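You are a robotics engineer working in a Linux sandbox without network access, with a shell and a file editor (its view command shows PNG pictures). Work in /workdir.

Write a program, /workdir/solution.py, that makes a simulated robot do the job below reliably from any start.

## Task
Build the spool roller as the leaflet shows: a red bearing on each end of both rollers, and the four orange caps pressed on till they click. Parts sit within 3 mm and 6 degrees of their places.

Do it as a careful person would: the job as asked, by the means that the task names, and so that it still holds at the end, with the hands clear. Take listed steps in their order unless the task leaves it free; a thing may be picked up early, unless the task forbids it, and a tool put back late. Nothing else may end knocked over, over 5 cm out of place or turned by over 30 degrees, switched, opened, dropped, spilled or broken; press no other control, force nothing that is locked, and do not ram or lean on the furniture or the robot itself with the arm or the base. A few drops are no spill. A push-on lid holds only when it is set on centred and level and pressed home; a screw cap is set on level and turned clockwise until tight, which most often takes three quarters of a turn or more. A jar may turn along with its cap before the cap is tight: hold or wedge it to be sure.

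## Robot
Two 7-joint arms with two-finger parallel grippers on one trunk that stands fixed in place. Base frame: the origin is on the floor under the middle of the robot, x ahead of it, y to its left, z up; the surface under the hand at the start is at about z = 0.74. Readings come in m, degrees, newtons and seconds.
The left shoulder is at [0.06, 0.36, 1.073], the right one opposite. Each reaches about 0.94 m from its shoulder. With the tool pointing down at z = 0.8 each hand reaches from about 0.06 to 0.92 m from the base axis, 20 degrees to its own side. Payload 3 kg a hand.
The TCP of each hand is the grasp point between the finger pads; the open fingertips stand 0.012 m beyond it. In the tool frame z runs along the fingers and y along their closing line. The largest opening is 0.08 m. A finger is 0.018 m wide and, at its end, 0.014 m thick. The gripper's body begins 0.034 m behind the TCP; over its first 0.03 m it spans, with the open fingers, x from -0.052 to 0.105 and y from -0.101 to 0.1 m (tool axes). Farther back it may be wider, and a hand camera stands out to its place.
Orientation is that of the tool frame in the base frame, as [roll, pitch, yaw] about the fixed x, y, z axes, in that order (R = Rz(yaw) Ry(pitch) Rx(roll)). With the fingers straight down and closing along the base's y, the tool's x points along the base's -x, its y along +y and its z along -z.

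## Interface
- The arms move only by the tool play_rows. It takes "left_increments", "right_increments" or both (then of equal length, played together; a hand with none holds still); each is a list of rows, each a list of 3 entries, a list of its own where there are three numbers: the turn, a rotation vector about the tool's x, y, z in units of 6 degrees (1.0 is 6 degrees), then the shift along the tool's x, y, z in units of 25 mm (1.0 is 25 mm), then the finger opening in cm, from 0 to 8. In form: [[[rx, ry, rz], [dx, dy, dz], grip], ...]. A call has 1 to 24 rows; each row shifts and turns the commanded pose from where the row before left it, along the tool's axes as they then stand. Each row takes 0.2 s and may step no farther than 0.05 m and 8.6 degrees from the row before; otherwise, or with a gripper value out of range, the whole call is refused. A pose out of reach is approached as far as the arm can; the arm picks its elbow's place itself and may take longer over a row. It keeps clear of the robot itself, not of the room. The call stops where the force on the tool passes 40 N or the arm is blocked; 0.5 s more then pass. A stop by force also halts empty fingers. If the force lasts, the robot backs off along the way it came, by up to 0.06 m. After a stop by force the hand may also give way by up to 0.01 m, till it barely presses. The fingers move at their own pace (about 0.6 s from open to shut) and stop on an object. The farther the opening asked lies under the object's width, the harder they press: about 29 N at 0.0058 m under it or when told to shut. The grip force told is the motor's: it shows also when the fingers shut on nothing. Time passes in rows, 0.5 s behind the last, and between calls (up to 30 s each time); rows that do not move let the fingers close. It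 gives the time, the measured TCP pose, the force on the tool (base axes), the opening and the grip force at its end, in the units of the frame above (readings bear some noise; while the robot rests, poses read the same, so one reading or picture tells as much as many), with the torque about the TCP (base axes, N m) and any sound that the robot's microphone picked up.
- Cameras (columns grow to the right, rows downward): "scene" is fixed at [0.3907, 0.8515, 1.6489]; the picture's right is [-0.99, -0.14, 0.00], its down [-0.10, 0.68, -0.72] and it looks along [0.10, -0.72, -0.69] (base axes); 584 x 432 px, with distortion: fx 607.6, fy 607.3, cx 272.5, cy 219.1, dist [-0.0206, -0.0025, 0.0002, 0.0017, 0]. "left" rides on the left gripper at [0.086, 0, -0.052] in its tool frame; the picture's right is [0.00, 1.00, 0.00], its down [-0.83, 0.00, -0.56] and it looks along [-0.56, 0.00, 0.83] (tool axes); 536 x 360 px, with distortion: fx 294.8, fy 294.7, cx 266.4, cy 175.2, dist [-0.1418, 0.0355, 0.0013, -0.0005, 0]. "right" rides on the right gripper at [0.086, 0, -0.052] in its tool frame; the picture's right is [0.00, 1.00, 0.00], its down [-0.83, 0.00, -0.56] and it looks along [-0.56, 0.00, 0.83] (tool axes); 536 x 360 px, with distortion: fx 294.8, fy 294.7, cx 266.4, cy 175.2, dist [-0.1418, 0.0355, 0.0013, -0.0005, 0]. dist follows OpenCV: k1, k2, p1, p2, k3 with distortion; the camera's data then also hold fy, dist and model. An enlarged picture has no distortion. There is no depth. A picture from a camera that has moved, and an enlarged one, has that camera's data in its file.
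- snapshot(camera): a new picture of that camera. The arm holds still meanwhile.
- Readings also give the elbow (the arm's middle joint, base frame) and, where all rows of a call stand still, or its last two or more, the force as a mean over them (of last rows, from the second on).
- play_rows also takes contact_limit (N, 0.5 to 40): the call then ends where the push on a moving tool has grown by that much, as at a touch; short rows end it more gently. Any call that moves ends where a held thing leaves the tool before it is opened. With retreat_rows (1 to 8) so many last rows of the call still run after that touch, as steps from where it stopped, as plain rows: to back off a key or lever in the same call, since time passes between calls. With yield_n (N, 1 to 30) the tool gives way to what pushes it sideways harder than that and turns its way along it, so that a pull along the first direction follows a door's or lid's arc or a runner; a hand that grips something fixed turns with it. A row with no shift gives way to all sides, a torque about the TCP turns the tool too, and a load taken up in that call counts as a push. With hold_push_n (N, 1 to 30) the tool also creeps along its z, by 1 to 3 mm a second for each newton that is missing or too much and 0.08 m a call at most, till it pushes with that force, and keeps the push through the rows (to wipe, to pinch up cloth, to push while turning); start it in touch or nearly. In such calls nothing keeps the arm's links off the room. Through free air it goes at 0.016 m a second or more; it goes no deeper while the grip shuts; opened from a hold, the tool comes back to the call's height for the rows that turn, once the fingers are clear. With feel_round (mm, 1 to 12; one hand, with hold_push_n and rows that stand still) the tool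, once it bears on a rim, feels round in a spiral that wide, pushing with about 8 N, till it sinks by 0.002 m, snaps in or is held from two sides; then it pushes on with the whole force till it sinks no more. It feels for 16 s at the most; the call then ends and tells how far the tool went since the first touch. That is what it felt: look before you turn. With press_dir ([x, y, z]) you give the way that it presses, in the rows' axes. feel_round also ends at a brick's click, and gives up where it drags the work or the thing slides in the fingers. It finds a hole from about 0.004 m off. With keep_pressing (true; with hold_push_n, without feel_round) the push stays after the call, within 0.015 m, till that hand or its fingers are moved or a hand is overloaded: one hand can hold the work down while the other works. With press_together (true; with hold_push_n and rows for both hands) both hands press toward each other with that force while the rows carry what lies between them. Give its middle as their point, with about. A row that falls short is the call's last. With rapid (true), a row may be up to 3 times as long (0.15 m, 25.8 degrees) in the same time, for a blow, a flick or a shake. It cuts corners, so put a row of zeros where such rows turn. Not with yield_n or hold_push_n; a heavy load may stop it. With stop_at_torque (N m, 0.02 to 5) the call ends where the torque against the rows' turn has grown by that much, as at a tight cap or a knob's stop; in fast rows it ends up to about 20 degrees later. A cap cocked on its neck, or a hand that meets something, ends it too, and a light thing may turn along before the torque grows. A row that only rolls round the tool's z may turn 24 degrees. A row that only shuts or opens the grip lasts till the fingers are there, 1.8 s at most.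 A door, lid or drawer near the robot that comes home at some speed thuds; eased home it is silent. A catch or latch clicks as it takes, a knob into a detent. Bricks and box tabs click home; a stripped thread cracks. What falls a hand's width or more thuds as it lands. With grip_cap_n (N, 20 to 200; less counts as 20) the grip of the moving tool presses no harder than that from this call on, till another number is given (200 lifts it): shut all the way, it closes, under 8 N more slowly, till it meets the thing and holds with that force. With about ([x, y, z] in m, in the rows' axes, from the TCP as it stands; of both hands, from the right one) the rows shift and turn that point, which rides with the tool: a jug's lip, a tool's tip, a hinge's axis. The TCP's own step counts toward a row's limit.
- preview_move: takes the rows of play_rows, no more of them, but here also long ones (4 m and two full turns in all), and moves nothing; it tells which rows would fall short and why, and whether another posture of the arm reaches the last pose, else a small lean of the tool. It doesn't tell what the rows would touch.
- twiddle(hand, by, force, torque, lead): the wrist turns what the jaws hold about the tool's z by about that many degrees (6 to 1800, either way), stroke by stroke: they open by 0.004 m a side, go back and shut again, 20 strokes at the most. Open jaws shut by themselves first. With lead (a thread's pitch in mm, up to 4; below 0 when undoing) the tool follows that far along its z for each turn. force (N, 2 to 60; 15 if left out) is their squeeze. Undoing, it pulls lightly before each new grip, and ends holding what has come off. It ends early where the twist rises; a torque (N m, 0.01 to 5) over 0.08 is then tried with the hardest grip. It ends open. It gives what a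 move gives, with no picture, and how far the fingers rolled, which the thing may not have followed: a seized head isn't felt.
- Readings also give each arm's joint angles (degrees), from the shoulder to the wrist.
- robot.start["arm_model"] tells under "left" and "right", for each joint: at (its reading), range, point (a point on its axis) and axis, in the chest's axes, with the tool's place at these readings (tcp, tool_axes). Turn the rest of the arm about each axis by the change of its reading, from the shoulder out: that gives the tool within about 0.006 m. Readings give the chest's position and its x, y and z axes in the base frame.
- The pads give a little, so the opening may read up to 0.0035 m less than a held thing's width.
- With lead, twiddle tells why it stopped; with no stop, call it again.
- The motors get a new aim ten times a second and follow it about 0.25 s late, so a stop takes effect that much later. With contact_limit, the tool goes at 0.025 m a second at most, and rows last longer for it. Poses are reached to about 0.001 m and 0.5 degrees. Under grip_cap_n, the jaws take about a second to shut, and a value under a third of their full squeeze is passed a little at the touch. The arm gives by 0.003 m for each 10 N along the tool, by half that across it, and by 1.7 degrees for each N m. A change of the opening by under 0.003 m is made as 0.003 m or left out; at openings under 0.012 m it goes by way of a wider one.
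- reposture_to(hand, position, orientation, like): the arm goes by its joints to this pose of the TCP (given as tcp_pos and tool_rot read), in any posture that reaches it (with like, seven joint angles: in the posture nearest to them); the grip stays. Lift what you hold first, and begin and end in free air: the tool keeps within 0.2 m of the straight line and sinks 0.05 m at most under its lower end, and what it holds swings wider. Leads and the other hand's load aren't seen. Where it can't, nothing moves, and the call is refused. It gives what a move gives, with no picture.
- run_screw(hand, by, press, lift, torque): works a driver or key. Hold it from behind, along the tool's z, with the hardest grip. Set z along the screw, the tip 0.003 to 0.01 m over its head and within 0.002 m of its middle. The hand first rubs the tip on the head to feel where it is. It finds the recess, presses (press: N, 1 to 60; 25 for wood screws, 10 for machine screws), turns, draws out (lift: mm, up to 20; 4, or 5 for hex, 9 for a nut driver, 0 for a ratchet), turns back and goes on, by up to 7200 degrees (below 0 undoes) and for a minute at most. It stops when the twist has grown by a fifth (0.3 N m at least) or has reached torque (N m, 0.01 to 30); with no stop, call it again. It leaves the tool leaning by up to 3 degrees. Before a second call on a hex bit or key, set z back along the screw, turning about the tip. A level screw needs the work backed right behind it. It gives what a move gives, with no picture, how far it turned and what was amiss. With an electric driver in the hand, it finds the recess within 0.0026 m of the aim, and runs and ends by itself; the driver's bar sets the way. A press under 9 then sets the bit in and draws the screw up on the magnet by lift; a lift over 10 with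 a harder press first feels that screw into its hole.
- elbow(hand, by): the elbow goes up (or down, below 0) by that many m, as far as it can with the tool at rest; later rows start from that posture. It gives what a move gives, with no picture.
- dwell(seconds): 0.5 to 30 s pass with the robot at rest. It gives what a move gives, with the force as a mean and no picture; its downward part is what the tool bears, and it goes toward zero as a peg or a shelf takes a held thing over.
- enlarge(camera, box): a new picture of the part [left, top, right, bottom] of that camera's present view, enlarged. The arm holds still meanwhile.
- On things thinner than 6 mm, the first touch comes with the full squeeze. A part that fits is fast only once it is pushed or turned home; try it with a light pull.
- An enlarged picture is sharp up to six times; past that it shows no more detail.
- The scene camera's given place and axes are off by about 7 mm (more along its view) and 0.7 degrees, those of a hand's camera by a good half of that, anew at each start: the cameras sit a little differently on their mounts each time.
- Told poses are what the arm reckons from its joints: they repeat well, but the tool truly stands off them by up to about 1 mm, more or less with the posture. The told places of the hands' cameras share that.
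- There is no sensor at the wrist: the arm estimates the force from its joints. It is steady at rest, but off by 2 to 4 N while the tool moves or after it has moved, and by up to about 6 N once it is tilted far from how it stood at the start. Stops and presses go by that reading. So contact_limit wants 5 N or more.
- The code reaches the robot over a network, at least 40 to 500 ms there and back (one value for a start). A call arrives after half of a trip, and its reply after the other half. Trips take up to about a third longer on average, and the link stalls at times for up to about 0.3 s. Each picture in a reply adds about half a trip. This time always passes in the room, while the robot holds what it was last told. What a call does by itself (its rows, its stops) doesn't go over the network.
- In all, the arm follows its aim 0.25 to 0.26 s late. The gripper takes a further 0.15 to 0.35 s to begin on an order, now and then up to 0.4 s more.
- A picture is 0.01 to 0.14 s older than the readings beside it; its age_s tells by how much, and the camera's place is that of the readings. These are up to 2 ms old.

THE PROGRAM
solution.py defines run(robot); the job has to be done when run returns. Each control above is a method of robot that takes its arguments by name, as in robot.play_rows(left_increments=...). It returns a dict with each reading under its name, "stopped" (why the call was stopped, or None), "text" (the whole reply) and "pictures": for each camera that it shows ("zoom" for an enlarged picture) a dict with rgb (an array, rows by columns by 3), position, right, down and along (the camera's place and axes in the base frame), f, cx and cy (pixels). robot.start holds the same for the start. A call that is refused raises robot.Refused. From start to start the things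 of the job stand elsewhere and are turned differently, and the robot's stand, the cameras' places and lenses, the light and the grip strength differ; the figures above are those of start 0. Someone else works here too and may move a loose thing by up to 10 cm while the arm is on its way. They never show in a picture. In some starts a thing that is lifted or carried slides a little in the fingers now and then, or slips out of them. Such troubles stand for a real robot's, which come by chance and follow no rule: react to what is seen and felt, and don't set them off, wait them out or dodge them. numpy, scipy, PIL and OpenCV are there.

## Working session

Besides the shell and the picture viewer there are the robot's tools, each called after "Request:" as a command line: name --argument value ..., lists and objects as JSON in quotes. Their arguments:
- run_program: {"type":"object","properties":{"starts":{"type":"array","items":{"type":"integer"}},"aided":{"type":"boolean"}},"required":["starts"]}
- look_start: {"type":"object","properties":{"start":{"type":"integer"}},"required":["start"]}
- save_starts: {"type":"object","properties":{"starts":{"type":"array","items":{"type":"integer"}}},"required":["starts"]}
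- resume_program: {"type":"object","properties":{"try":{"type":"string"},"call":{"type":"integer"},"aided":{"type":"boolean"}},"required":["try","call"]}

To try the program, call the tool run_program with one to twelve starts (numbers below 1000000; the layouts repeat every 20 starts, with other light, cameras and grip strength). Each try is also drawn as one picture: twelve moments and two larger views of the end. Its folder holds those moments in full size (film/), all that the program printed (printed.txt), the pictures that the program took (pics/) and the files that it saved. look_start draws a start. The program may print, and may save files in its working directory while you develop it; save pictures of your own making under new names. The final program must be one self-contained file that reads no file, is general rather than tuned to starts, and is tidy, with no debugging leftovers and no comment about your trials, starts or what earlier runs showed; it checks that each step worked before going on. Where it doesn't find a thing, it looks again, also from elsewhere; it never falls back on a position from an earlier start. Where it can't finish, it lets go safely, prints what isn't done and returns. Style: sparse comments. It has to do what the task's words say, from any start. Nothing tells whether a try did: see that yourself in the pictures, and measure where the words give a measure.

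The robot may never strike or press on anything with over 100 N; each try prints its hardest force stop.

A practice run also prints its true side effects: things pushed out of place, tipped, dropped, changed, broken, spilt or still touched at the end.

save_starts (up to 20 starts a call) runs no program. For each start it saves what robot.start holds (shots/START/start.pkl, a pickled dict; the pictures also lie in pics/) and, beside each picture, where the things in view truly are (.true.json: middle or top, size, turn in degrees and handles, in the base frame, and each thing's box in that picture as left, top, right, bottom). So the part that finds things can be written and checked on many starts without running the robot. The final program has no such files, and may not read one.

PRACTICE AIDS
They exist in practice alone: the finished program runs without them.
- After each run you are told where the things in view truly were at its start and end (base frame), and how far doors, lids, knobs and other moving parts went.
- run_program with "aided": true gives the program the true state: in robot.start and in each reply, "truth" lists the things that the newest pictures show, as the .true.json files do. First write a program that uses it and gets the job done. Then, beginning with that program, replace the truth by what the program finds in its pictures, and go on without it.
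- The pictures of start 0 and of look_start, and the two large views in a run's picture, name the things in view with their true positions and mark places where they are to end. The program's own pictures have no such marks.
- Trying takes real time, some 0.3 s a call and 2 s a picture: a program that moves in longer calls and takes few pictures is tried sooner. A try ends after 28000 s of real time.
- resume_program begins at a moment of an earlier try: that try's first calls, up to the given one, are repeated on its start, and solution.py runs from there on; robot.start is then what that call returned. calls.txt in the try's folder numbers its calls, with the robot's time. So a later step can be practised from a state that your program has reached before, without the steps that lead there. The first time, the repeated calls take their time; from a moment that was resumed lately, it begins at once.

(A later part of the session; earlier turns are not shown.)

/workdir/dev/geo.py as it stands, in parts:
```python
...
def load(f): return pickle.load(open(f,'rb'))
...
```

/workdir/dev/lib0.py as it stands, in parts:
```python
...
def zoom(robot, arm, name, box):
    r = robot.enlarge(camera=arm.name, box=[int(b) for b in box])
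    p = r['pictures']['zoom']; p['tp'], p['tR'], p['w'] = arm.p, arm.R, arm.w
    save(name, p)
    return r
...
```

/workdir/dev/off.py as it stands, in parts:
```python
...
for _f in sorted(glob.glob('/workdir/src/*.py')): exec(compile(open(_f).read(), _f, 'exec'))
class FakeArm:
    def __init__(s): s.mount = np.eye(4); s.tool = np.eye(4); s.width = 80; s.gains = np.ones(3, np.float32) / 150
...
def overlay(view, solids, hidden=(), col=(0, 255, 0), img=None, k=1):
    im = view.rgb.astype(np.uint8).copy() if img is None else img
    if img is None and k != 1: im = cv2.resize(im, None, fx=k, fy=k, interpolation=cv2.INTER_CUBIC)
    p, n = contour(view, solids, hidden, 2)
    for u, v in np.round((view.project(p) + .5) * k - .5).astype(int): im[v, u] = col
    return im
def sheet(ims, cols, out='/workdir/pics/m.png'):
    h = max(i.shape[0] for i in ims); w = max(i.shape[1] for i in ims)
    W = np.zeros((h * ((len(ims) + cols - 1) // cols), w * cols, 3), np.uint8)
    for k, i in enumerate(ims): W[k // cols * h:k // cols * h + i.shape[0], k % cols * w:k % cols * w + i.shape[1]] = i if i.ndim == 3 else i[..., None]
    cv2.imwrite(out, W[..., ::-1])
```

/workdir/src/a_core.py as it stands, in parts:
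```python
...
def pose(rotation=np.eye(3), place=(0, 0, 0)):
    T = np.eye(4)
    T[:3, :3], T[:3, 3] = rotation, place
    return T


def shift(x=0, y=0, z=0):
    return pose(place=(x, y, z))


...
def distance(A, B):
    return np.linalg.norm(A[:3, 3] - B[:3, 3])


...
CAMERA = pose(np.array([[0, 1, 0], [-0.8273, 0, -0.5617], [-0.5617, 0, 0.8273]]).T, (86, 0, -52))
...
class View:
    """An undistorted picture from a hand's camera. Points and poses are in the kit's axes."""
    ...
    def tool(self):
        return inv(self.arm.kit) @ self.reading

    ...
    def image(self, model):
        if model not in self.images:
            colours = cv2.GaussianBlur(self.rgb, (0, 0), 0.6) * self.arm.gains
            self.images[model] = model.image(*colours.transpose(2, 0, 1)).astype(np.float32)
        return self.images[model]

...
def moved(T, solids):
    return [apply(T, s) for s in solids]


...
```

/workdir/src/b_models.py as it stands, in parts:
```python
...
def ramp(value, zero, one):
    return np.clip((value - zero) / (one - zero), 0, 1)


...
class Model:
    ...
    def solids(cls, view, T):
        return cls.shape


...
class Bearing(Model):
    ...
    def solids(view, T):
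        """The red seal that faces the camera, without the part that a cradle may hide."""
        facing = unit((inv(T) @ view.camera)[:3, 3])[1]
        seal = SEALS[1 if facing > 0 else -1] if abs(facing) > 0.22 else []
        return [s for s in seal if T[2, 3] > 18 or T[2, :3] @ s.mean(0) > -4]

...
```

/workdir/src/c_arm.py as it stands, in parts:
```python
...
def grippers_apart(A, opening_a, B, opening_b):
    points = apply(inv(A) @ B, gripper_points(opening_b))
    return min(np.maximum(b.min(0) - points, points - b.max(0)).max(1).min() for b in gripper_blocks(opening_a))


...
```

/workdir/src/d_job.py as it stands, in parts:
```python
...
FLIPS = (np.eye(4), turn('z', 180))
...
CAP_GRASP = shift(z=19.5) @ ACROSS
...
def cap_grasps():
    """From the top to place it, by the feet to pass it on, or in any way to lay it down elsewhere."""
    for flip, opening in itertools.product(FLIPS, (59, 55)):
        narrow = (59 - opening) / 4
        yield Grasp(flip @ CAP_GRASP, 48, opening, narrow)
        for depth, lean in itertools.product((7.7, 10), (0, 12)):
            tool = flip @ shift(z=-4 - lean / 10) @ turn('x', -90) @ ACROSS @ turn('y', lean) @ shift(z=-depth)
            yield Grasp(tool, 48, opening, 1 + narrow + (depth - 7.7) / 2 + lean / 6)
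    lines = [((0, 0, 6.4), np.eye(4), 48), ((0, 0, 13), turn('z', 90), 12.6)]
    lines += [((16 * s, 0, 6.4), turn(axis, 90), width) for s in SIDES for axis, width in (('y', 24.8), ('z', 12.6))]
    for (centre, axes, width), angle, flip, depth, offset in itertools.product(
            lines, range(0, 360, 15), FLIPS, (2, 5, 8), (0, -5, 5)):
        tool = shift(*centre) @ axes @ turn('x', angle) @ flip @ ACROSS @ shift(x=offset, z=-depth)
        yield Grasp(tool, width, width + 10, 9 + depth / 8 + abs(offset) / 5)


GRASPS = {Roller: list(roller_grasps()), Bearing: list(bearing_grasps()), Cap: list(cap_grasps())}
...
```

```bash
    def put_cap(self, arm, slot):
        for x, y in ((0, 0), (0, 0), (0, 1), (0, -1), (1, 0), (-1, 0), (0, 2), (0, -2)):
            goal, frame = self.line_up(arm, slot)
            goal = shift(x, y) @ goal
            arm.home_in(raised(goal, 10))
            short = arm.touch(raised(goal, -1), 7, 3) - 1
            log(arm.name, 'cap short', short, between(goal, arm.tool), arm.force)  # DBG
            if short < 3:
                break
            arm.go(raised(goal, 25))
        else:
            raise Trouble('the cap does not go onto its pins')
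        arm.jaws(60)
        self.press_cap(arm, slot, frame)

    def press_cap(self, arm, slot, frame):
        top = min((frame @ slot.place @ shift(z=CAP_TOP + 12) @ flip @ ACROSS for flip in FLIPS), key=lambda T: abs(arm.twist(T)[0]))
        arm.go(raised(arm.tool, 20), raised(top, 7))
        arm.jaws(20)
        for force in (33, 38):
            short = arm.touch(raised(top, -20), force, 3)
            clicked = 'snap' in arm.heard or 'click' in arm.heard
            log(arm.name, 'press', short, arm.force, clicked)  # DBG
            arm.go(raised(top, 7))
            if clicked:
                break
        arm.go(raised(top, 45))
        error = self.offset(arm, slot, frame)
        if error is None or error[2] > (2.5 if clicked else 0.6):
            raise Trouble('the cap has not clicked home')

    # ------------------------------------------------------------ the whole

    def fill_next(self):
        model = next(slot.model for slot in self.slots if not slot.filled)
        arm = self.fetch(model)
        if model is Cap:
            cap = arm.load.place
            if abs(cap[1, 0]) > 0.98 and cap[0, 2] < -0.95 and cap[0, 3] < 0:
                arm = self.pass_over(arm)
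            elif abs(cap[1, 0]) < 0.98 or cap[2, 2] > -0.95 or cap[2, 3] < 17:
                return self.lay_down(arm)
        slot = max((s for s in self.slots if s.model is model and not s.filled), key=lambda s: s.y * arm.side)
        {Roller: self.put_roller, Bearing: self.put_bearing, Cap: self.put_cap}[model](arm, slot)
        slot.filled = True
        log('=== filled', model.name, slot.x, slot.y)  # DBG

    def recover(self):
        for arm in self.arms.values():
            if arm.load:
                self.use(arm)
                self.lay_down(arm)
        for arm in self.arms.values():
            if arm.tool[2, 3] < 70:
                arm.go(raised(arm.tool, 70 - arm.tool[2, 3]))
        self.stale = set(SIDES)

    def build(self):
        self.locate()
        for _ in range(30):
            if all(slot.filled for slot in self.slots):
                return
            try:
                self.fill_next()
            except Trouble as trouble:
                print(f'Starting a step over: {trouble}.')
                troubles()  # DBG
                self.recover()


def run(robot):
    job = Job(robot)
    try:
        job.build()
    except Trouble as trouble:
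        print(f'Giving up: {trouble}.')
    for arm in job.arms.values():
        job.park(arm)
    missing = [slot.model.name for slot in job.slots if not slot.filled]
    print('Not done: ' + ', '.join(missing) if missing else 'The spool roller is built.')
EOF
cat > ../dev/dbg.py <<'EOF'

# ---- debugging
import pickle
np.set_printoptions(precision=2, suppress=True, linewidth=170)
_n = [0, 0]; _truth = []; _log = []
def log(*a):
    _log.append(' '.join(str(round(float(x), 2)) if isinstance(x, (float, np.floating)) else str(x) for x in a))
    open('log.txt', 'a').write(_log[-1] + '\n')
def troubles():
    import traceback; log('TROUBLE', traceback.format_exc().splitlines()[-1]); _n[1] += 1
    if _n[1] > MAXT: raise Trouble('too many')
def note_truth(r):
    t = r.get('truth') or []
    _truth[:] = [q for q in _truth if all(np.linalg.norm(np.subtract(q['centre'], u['centre'])) > 0.01 for u in t)][-30:] + list(t)
def off_truth(arm, part):
    key = {'cap': 'orange', 'bearing': 'red', 'roller': 'white'}[part.model.name]
    c = [apply(arm.kit, part.middle) - 1000 * np.array(q['centre']) for q in _truth if key in q['name']]
    return min(c, key=np.linalg.norm).round(1) if c else ''
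def keep(tag, *views, model=None, T=None):
    _n[0] += 1
    out = [dict(rgb=cv2.imencode('.png', v.rgb.astype(np.uint8))[1], f=v.f, centre=v.centre, reading=v.reading, width=v.width, kit=v.arm.kit, mount=v.arm.mount, gains=v.arm.gains, side=v.arm.side) for v in views]
    pickle.dump((out, model and model.__name__, T), open(f'v{_n[0]:03d}_{tag}.pkl', 'wb'))
MAXT = 3
EOF
cat > ../dev/build.sh <<'EOF'
#!/bin/bash
cd /workdir
if [ "$1" = final ]; then for f in src/*.py; do cat $f; echo; done | grep -v '# DBG' | python3 -c "import sys,re; print(re.sub(r'\n{4,}','\n\n\n',sys.stdin.read()).rstrip())" > solution.py
else (for f in src/*.py; do cat $f; echo; done; cat dev/dbg.py; echo "MAXT = ${1:-3}"; [ -n "$2" ] && cat $2) > solution.py; fi
python3 -c "import time;t=time.time();exec(open('solution.py').read());print('ok',round(time.time()-t,1))"; wc -l solution.py
EOF
chmod +x ../dev/build.sh; ../dev/build.sh 1; grep -n "fall short\|in reach" -r ../runs/*/printed.txt | head -3 | cut -c1-400
```

```text
ok 0.5
1273 solution.py
../runs/005_start0/printed.txt:2:{'stopped': None, 'text': 'right hand would fall short: row 3, 4 (row 3: joint 2, 7 at its end (1 is at the shoulder); short by 0.002 m and 3.0 degrees; another posture of the arm reaches the last pose)', 'right hand would fall short': 'row 3, 4 (row 3: joint 2, 7 at its end (1 is at the shoulder); short by 0.002 m and 3.0 degrees; another posture of the arm reache
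../runs/005_start0/printed.txt:3:{'stopped': None, 'text': 'right hand would fall short: row 1 (row 1: joint 4 at its end (1 is at the shoulder); short by 0.092 m and 0.0 degrees; no clear posture reaches the last pose from here; it does with the tool turned by [0.0, 15.0, 0.0] degrees about the base axes)', 'right hand would fall short': 'row 1 (row 1: joint 4 at its end (1 is at the shoulder); s
../runs/005_start0/printed.txt:4:{'stopped': None, 'text': 'every row is in reach', 'every row is in reach': '', 'truth': [{'name': 'white roller', 'centre': [0.66, 0.125, 0.771], 'size': [0.028, 0.028, 0.112], 'yaw': -178.0, 'tilt': 90, 'foot_top_z': [0.757, 0.785]}, {'name': 'white roller', 'centre': [0.66, -0.285, 0.771], 'size': [0.028, 0.028, 0.112], 'yaw': -178.0, 'tilt': 90, 'foot_top_z': [
```

```bash
cd /workdir && sed -i "s/itertools.product((7.7, 10), (0, 12))/itertools.product((7.7, 10), (0, -12))/; s/shift(z=-4 - lean \/ 10) @ turn('x', -90)/shift(z=-4 + lean \/ 10) @ turn('x', 90)/; s/(depth - 7.7) \/ 2 + lean \/ 6/(depth - 7.7) \/ 2 - lean \/ 6/" src/d_job.py && cat > dev/t7.py <<'EOF'
from off import *
for g in GRASPS[Cap][:10]:
    print(g.cost, g.tool[:3,3], [[round(grippers_apart(g.tool,47.5,f@CAP_GRASP@shift(z=-b),48),1) for b in (0,2)] for f in FLIPS])
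EOF
cd dev; sed -i 's/^class FakeArm/log=keep=lambda *a,**k:None\nclass FakeArm/' off.py; python3 t7.py; ./build.sh 1
```

```text
0.0 [ 0.   0.  19.5] [[np.float64(-2.0), np.float64(-4.0)], [np.float64(-15.0), np.float64(-13.0)]]
1.0 [-0.  -7.7 -4. ] [[np.float64(2.0), np.float64(4.0)], [np.float64(2.0), np.float64(4.0)]]
3.0 [-0.   -7.53 -6.8 ] [[np.float64(2.4), np.float64(3.9)], [np.float64(2.4), np.float64(3.9)]]
2.15 [ -0. -10.  -4.] [[np.float64(2.0), np.float64(4.0)], [np.float64(2.0), np.float64(4.0)]]
4.15 [-0.   -9.78 -7.28] [[np.float64(2.9), np.float64(4.4)], [np.float64(2.9), np.float64(4.4)]]
1.0 [ 0.   0.  19.5] [[np.float64(-2.0), np.float64(-4.0)], [np.float64(-15.0), np.float64(-13.0)]]
2.0 [-0.  -7.7 -4. ] [[np.float64(2.0), np.float64(4.0)], [np.float64(2.0), np.float64(4.0)]]
4.0 [-0.   -7.53 -6.8 ] [[np.float64(2.4), np.float64(3.9)], [np.float64(2.4), np.float64(3.9)]]
3.15 [ -0. -10.  -4.] [[np.float64(2.0), np.float64(4.0)], [np.float64(2.0), np.float64(4.0)]]
5.15 [-0.   -9.78 -7.28] [[np.float64(2.9), np.float64(4.4)], [np.float64(2.9), np.float64(4.4)]]
ok 0.4
1273 solution.py
```

Request:
run_program --starts '[0]' --aided true

```text
start 0: the program ran to its end; ended at 82 s after 62 calls; force stops 0; side effects: none; picture: runs/011_start0/film.png
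truly, at the start (base frame, m): white roller middle [0.66, 0.125, 0.771], turned -178.0 degrees; white roller middle [0.66, -0.285, 0.771], turned -178.0 degrees; red ball bearing middle [0.585, 0.07, 0.765], turned -180.0 degrees; red ball bearing middle [0.585, 0.15, 0.765], turned -180.0 degrees; red ball bearing middle [0.585, -0.23, 0.765], turned -180.0 degrees; red ball bearing middle [0.585, -0.31, 0.765], turned -180.0 degrees; orange bearing cap middle [0.452, 0.064, 0.757], turned -158.0 degrees; orange bearing cap middle [0.489, 0.222, 0.758], turned 58.0 degrees; orange bearing cap middle [0.537, -0.241, 0.758], turned 161.0 degrees; orange bearing cap middle [0.486, -0.316, 0.758], turned -37.0 degrees; black roller frame middle [0.58, -0.08, 0.769], turned -90.0 degrees; spool roller kit board middle [0.58, -0.08, 0.753], turned -90.0 degrees
truly, at the end (base frame, m): white roller middle [0.66, 0.125, 0.771], turned -178.0 degrees; white roller middle [0.66, -0.285, 0.771], turned -178.0 degrees; red ball bearing middle [0.585, 0.07, 0.765], turned -180.0 degrees; red ball bearing middle [0.585, 0.15, 0.765], turned -180.0 degrees; red ball bearing middle [0.585, -0.23, 0.765], turned -180.0 degrees; red ball bearing middle [0.585, -0.31, 0.765], turned -180.0 degrees; orange bearing cap middle [0.452, 0.064, 0.757], turned -158.0 degrees; orange bearing cap middle [0.489, 0.222, 0.758], turned 58.0 degrees; orange bearing cap middle [0.537, -0.241, 0.758], turned 161.0 degrees; orange bearing cap middle [0.486, -0.316, 0.758], turned -37.0 degrees
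Starting a step over: a roller is no longer where it was.
Starting a step over: a roller is no longer where it was.
Giving up: too many.
Not done: roller, roller, bearing, bearing, bearing, bearing, cap, cap, cap, cap
```

```bash
cd /workdir; cat runs/011_start0/log.txt | cut -c1-170; cat > dev/show.py <<'EOF'
# show.py cols scale files...   draws saved views with their fitted outline
from off import *
def loadv(path):
    vs, m, T = pickle.load(open(path, 'rb')); out = []; arm = FakeArm()
    for d in vs:
        arm.__dict__.update({k: d[k] for k in ('reading', 'width', 'kit', 'mount', 'gains', 'side')})
        out.append(View(arm, cv2.imdecode(d['rgb'], 1), d['f'], d['centre']))
    return out, m and globals()[m], T
if __name__ == '__main__':
    ims = []; k = float(sys.argv[2])
    for f in sys.argv[3:]:
        vs, M, T = loadv(f)
        for v in vs:
            im = (255 * (v.rgb / 255) ** float(os.environ.get('G', 0.8))).astype(np.uint8)
            if M: overlay(v, moved(T, M.solids(v, T)), moved(T, M.covers), img=im)
            cv2.putText(im, '/'.join(f.split('/')[-2:])[:-4], (3, 12), 0, 0.45, (255, 255, 0))
            ims.append(cv2.resize(im, None, fx=k, fy=k, interpolation=cv2.INTER_AREA))
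            if os.environ.get('MASK'): ims.append(cv2.resize((255 * v.image(M or globals()[os.environ['MASK']])).astype(np.uint8), None, fx=k, fy=k, interpolation=cv2.INTER_AREA))
    sheet(ims, int(sys.argv[1]))
EOF
ls runs/011_start0; MASK=1 python3 dev/show.py 2 1 runs/011_start0/v*recheck.pkl
```

```text
frame 0.9 [570. -82. 752.]
left cal 0.97 [ 3.1   0.9  -3.87 -0.5   0.21 -0.31] [579.64 -79.73 750.85]
   ? roller [ 85.09 195.49  10.  ] 1707 0.8 [ 80.31 205.59  18.94]
left sees roller [ 80.31 205.59  18.94] tilt 89.0 [-0.7  1.1 -1.2]
   ? bearing [  5.7  231.01  10.  ] 109 0.84 [  4.75 231.12  12.89]
   ? bearing [  5.87 148.07  10.  ] 132 0.81 [  4.55 151.05  12.9 ]
left sees bearing [  4.75 231.12  12.89] tilt 90.0 [-1.3  1.4 -1.3]
left sees bearing [  4.55 151.05  12.9 ] tilt 90.0 [-1.3  1.3 -1.2]
   ? cap [-89.89 306.6   10.  ] 1025 0.85 [-94.79 297.48   7.19]
   ? cap [-124.77  150.23   10.  ] 917 0.93 [-125.38  138.76    5.3 ]
left sees cap [-91.01 302.64   6.3 ] tilt 0.0 [-1.3  0.6 -0.9]
left sees cap [-127.81  144.68    5.33] tilt 29.0 [-0.6  0.6 -0.8]
right cal 1.0 [-2.33  2.55 -0.23  0.47 -0.41  0.31] [580.08 -80.11 751.16]
   ? roller [  85.74 -191.47   10.  ] 1575 0.7 [  80.64 -204.33   18.76]
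right sees roller [  80.64 -204.33   18.76] tilt 90.0 [-0.   0.3 -1.1]
   ? bearing [   6.36 -147.37   10.  ] 125 0.76 [   5.17 -150.22   12.87]
   ? bearing [   6.36 -229.55   10.  ] 90 0.68 [   5.48 -230.12   12.89]
right sees bearing [   5.17 -150.22   12.87] tilt 90.0 [-0.3 -0.3 -1. ]
right sees bearing [   5.48 -230.12   12.89] tilt 89.0 [-0.3 -0.3 -0.9]
   ? cap [ -91.19 -240.45   10.  ] 1026 0.87 [ -98.33 -232.25    5.31]
   ? cap [ -43.85 -164.72   10.  ] 991 0.85 [ -36.42 -162.75    5.95]
right sees cap [ -93.39 -236.07    6.68] tilt 12.0 [-0.1  0.1 -0.2]
right sees cap [ -42.49 -160.72    6.3 ] tilt 0.0 [ 0.   0.3 -0.5]
plan right roller [  80.64 -204.33   18.76] cost 1.8 1.0 lean 12 twist 15
right recheck [-0.43  0.7  -0.26 -0.23 -0.23 -0.06] 0.62 0.28
TROUBLE <run_path>.Trouble: a roller is no longer where it was
   ? roller [ 86.08 195.    10.  ] 1768 0.77 [ 81.05 205.37  18.56]
left sees roller [ 81.05 205.37  18.56] tilt 89.0 [ 0.1  0.9 -1.6]
   ? bearing [  6.69 228.99  10.  ] 108 0.83 [  6.04 229.1   12.9 ]
   ? bearing [  6.56 145.96  10.  ] 133 0.83 [  5.7  148.87  12.92]
left sees bearing [  6.04 229.1   12.9 ] tilt 90.0 [-0.  -0.6 -1.3]
left sees bearing [  5.7  148.87  12.92] tilt 90.0 [-0.1 -0.8 -1.2]
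   ? cap [-89.27 306.24  10.  ] 1042 0.84 [-93.3  298.18  12.05]
   ? cap [-123.94  147.57   10.  ] 912 0.9 [-124.77  138.72    7.22]
left sees cap [-90.2  302.42   8.4 ] tilt 35.0 [-0.5  0.4  1.2]
left sees cap [-127.22  144.64    7.33] tilt 30.0 [-0.   0.5  1.2]
   ? roller [  84.44 -192.07   10.  ] 1554 0.65 [  80.18 -204.17   18.31]
right sees roller [  80.18 -204.17   18.31] tilt 89.0 [-0.5  0.4 -1.5]
   ? bearing [   5.6  -229.68   10.  ] 92 0.71 [   4.71 -230.18   12.91]
   ? bearing [   5.69 -148.01   10.  ] 123 0.76 [   4.54 -150.85   12.88]
right sees bearing [   4.71 -230.18   12.91] tilt 90.0 [-1.  -0.3 -0.9]
right sees bearing [   4.54 -150.85   12.88] tilt 90.0 [-0.9 -1.  -1. ]
   ? cap [ -91.43 -240.32   10.  ] 1029 0.85 [ -99.03 -232.09    7.12]
   ? cap [ -44.2  -164.83   10.  ] 997 0.84 [ -36.91 -162.95    5.86]
right sees cap [ -93.97 -235.99    6.3 ] tilt 0.0 [-0.7  0.2 -0.5]
right sees cap [ -42.97 -160.93    6.3 ] tilt 0.0 [-0.5  0.1 -0.5]
plan right roller [  80.18 -204.17   18.31] cost 1.8 1.0 lean 12 twist 15
right recheck [ 0.3   1.36 -0.12  0.51 -0.14  0.12] 0.68 0.39
TROUBLE <run_path>.Trouble: a roller is no longer where it was
calls.txt
film
film.png
log.txt
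pics
printed.txt
solution.py
v001_spot.pkl
v002_survey.pkl
v003_survey.pkl
v004_recheck.pkl
v005_survey.pkl
v006_survey.pkl
v007_recheck.pkl
```

View /workdir/pics/m.png

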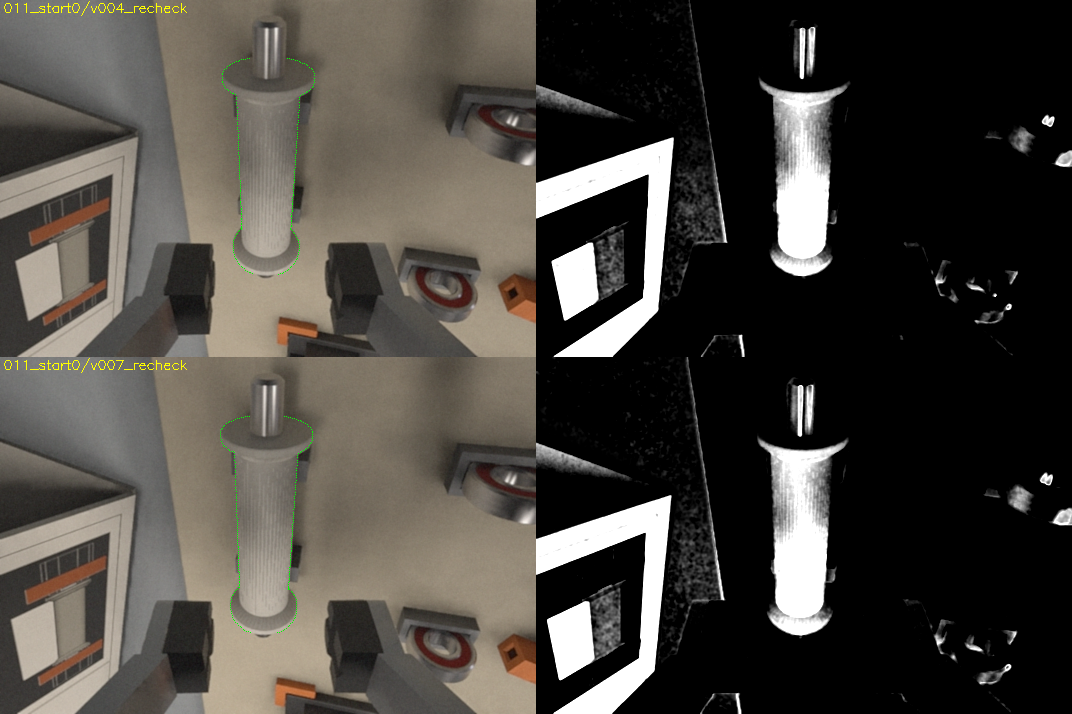

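```bash
cd /workdir; cat > dev/t8.py <<'EOF'
from show import *
R='../runs/011_start0/'
fs=sorted(glob.glob(R+'pics/*zoom.json'))
cams=[]
for f in fs:
    j=json.load(open(f)); cams.append((f[-13:-10],pose(Rotation.from_matrix(np.stack([j['right'],j['down'],j['along']],1)).as_matrix(),1000*np.array(j['position'])),j['f'],j['cx'],j['cy']))
for name in ('v002_survey','v005_survey','v003_survey','v006_survey'):
    vs,_,_=loadv(R+name+'.pkl')
    for v in vs:
        C=v.reading@CAMERA
        near=[c for c in cams if distance(c[1],C)<6]
        near=near[:4] if name<'v004' else near[4:8]
        print(name,'reading',v.reading[:3,3])
        for c in near[::3]: print('  ',c[0],c[1][:3,3]-C[:3,3],Rotation.from_matrix(c[1][:3,:3]@C[:3,:3].T).as_rotvec(degrees=True),c[2:])
EOF
cd dev; python3 t8.py; python3 show.py 2 0.75 ../runs/011_start0/v00[25]_survey.pkl
```

```text
v002_survey reading [549.  210.3 939.6]
   011 [0.94 0.1  0.3 ] [-0.05 -0.04 -0.11] (470.0, 494.3, 324.4)
   014 [0.74 0.   0.3 ] [-0.04 -0.03 -0.11] (470.0, 35.2, 17.1)
v002_survey reading [540.4  88.4 993.4]
   017 [-0.54  0.61  0.97] [-0.   -0.05 -0.14] (470.0, 494.3, 324.4)
   020 [-0.64  0.51  0.97] [-0.   -0.05 -0.16] (470.0, 35.2, 17.1)
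v005_survey reading [559.6 212.2 938.9]
v005_survey reading [550.3  91.1 992.1]
v003_survey reading [ 550.1 -374.8  939.5]
   029 [-0.32  0.79 -0.95] [-0.06  0.04 -0.18] (470.0, 494.3, 324.4)
   032 [-0.32  2.19 -0.85] [-0.15  0.04 -0.12] (470.0, 35.2, 17.1)
v003_survey reading [ 540.5 -251.9  994. ]
   035 [-0.28  0.78 -0.83] [ 0.04  0.03 -0.06] (470.0, 494.3, 324.4)
   038 [-0.18  0.68 -0.83] [0.06 0.02 0.03] (470.0, 35.2, 17.1)
v006_survey reading [ 558.8 -373.6  939.3]
v006_survey reading [ 550.1 -251.   993.1]
```

View /workdir/pics/m.png

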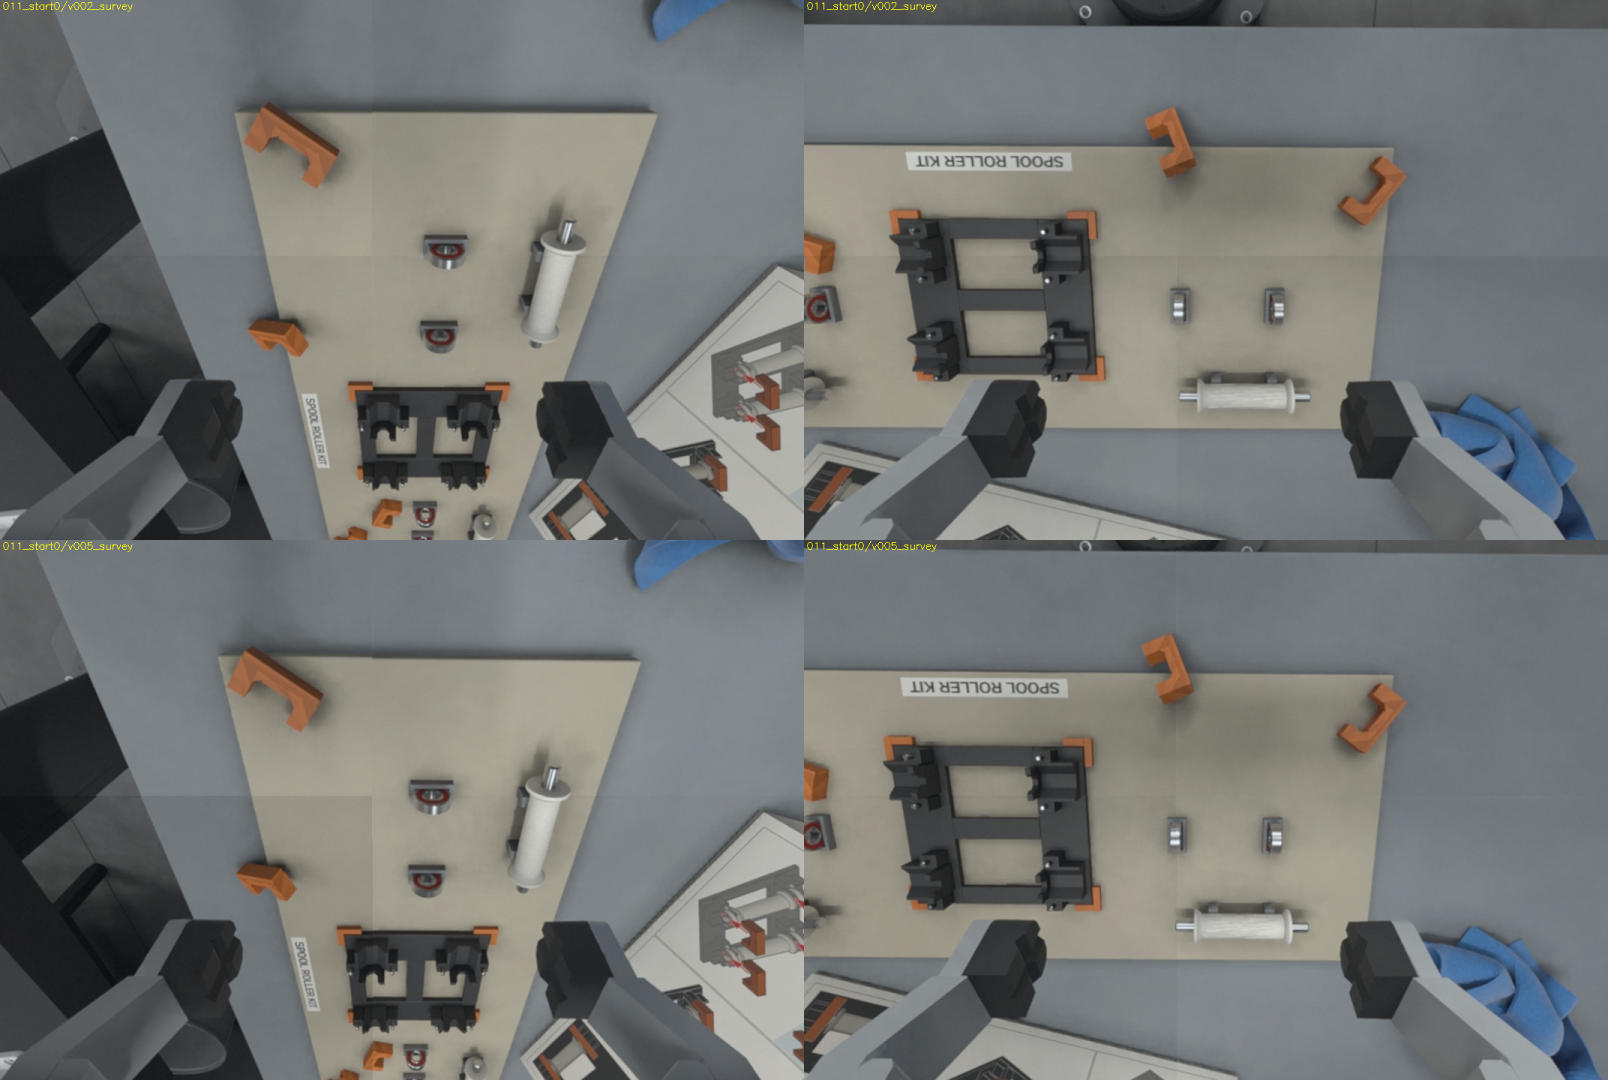

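```bash
cd /workdir/dev; cat > t9.py <<'EOF'
from show import *
ims=[]
f=lambda a,lo,hi:(np.clip((a-lo)/(hi-lo),0,1)*255).astype(np.uint8)
vs,_,_=loadv('../runs/011_start0/v004_recheck.pkl'); g=vs[0].arm.gains
for rgb in [vs[0].rgb]+[cv2.imread(f'../runs/005_start0/r{k}.png')[...,::-1].astype(np.float32) for k in (0,1,2)]:
    c=cv2.GaussianBlur(rgb,(0,0),1.0)*g; r,gg,b=c.transpose(2,0,1)
    ims+=[f(b/r,0.7,1.05)[:,100:440],f(gg/r,0.88,1.05)[:,100:440],f(gg,0.2,0.8)[:,100:440], (255*ramp(b/r,.795,.845)*ramp(b/r,.99,.93)*ramp(gg/np.percentile(gg,85),.42,.55)).astype(np.uint8)[:,100:440]]
    print(np.percentile(gg,85))
sheet(ims,4)
EOF
python3 t9.py
```

```text
0.7999262
0.80731755
0.6963704
0.8851971
```

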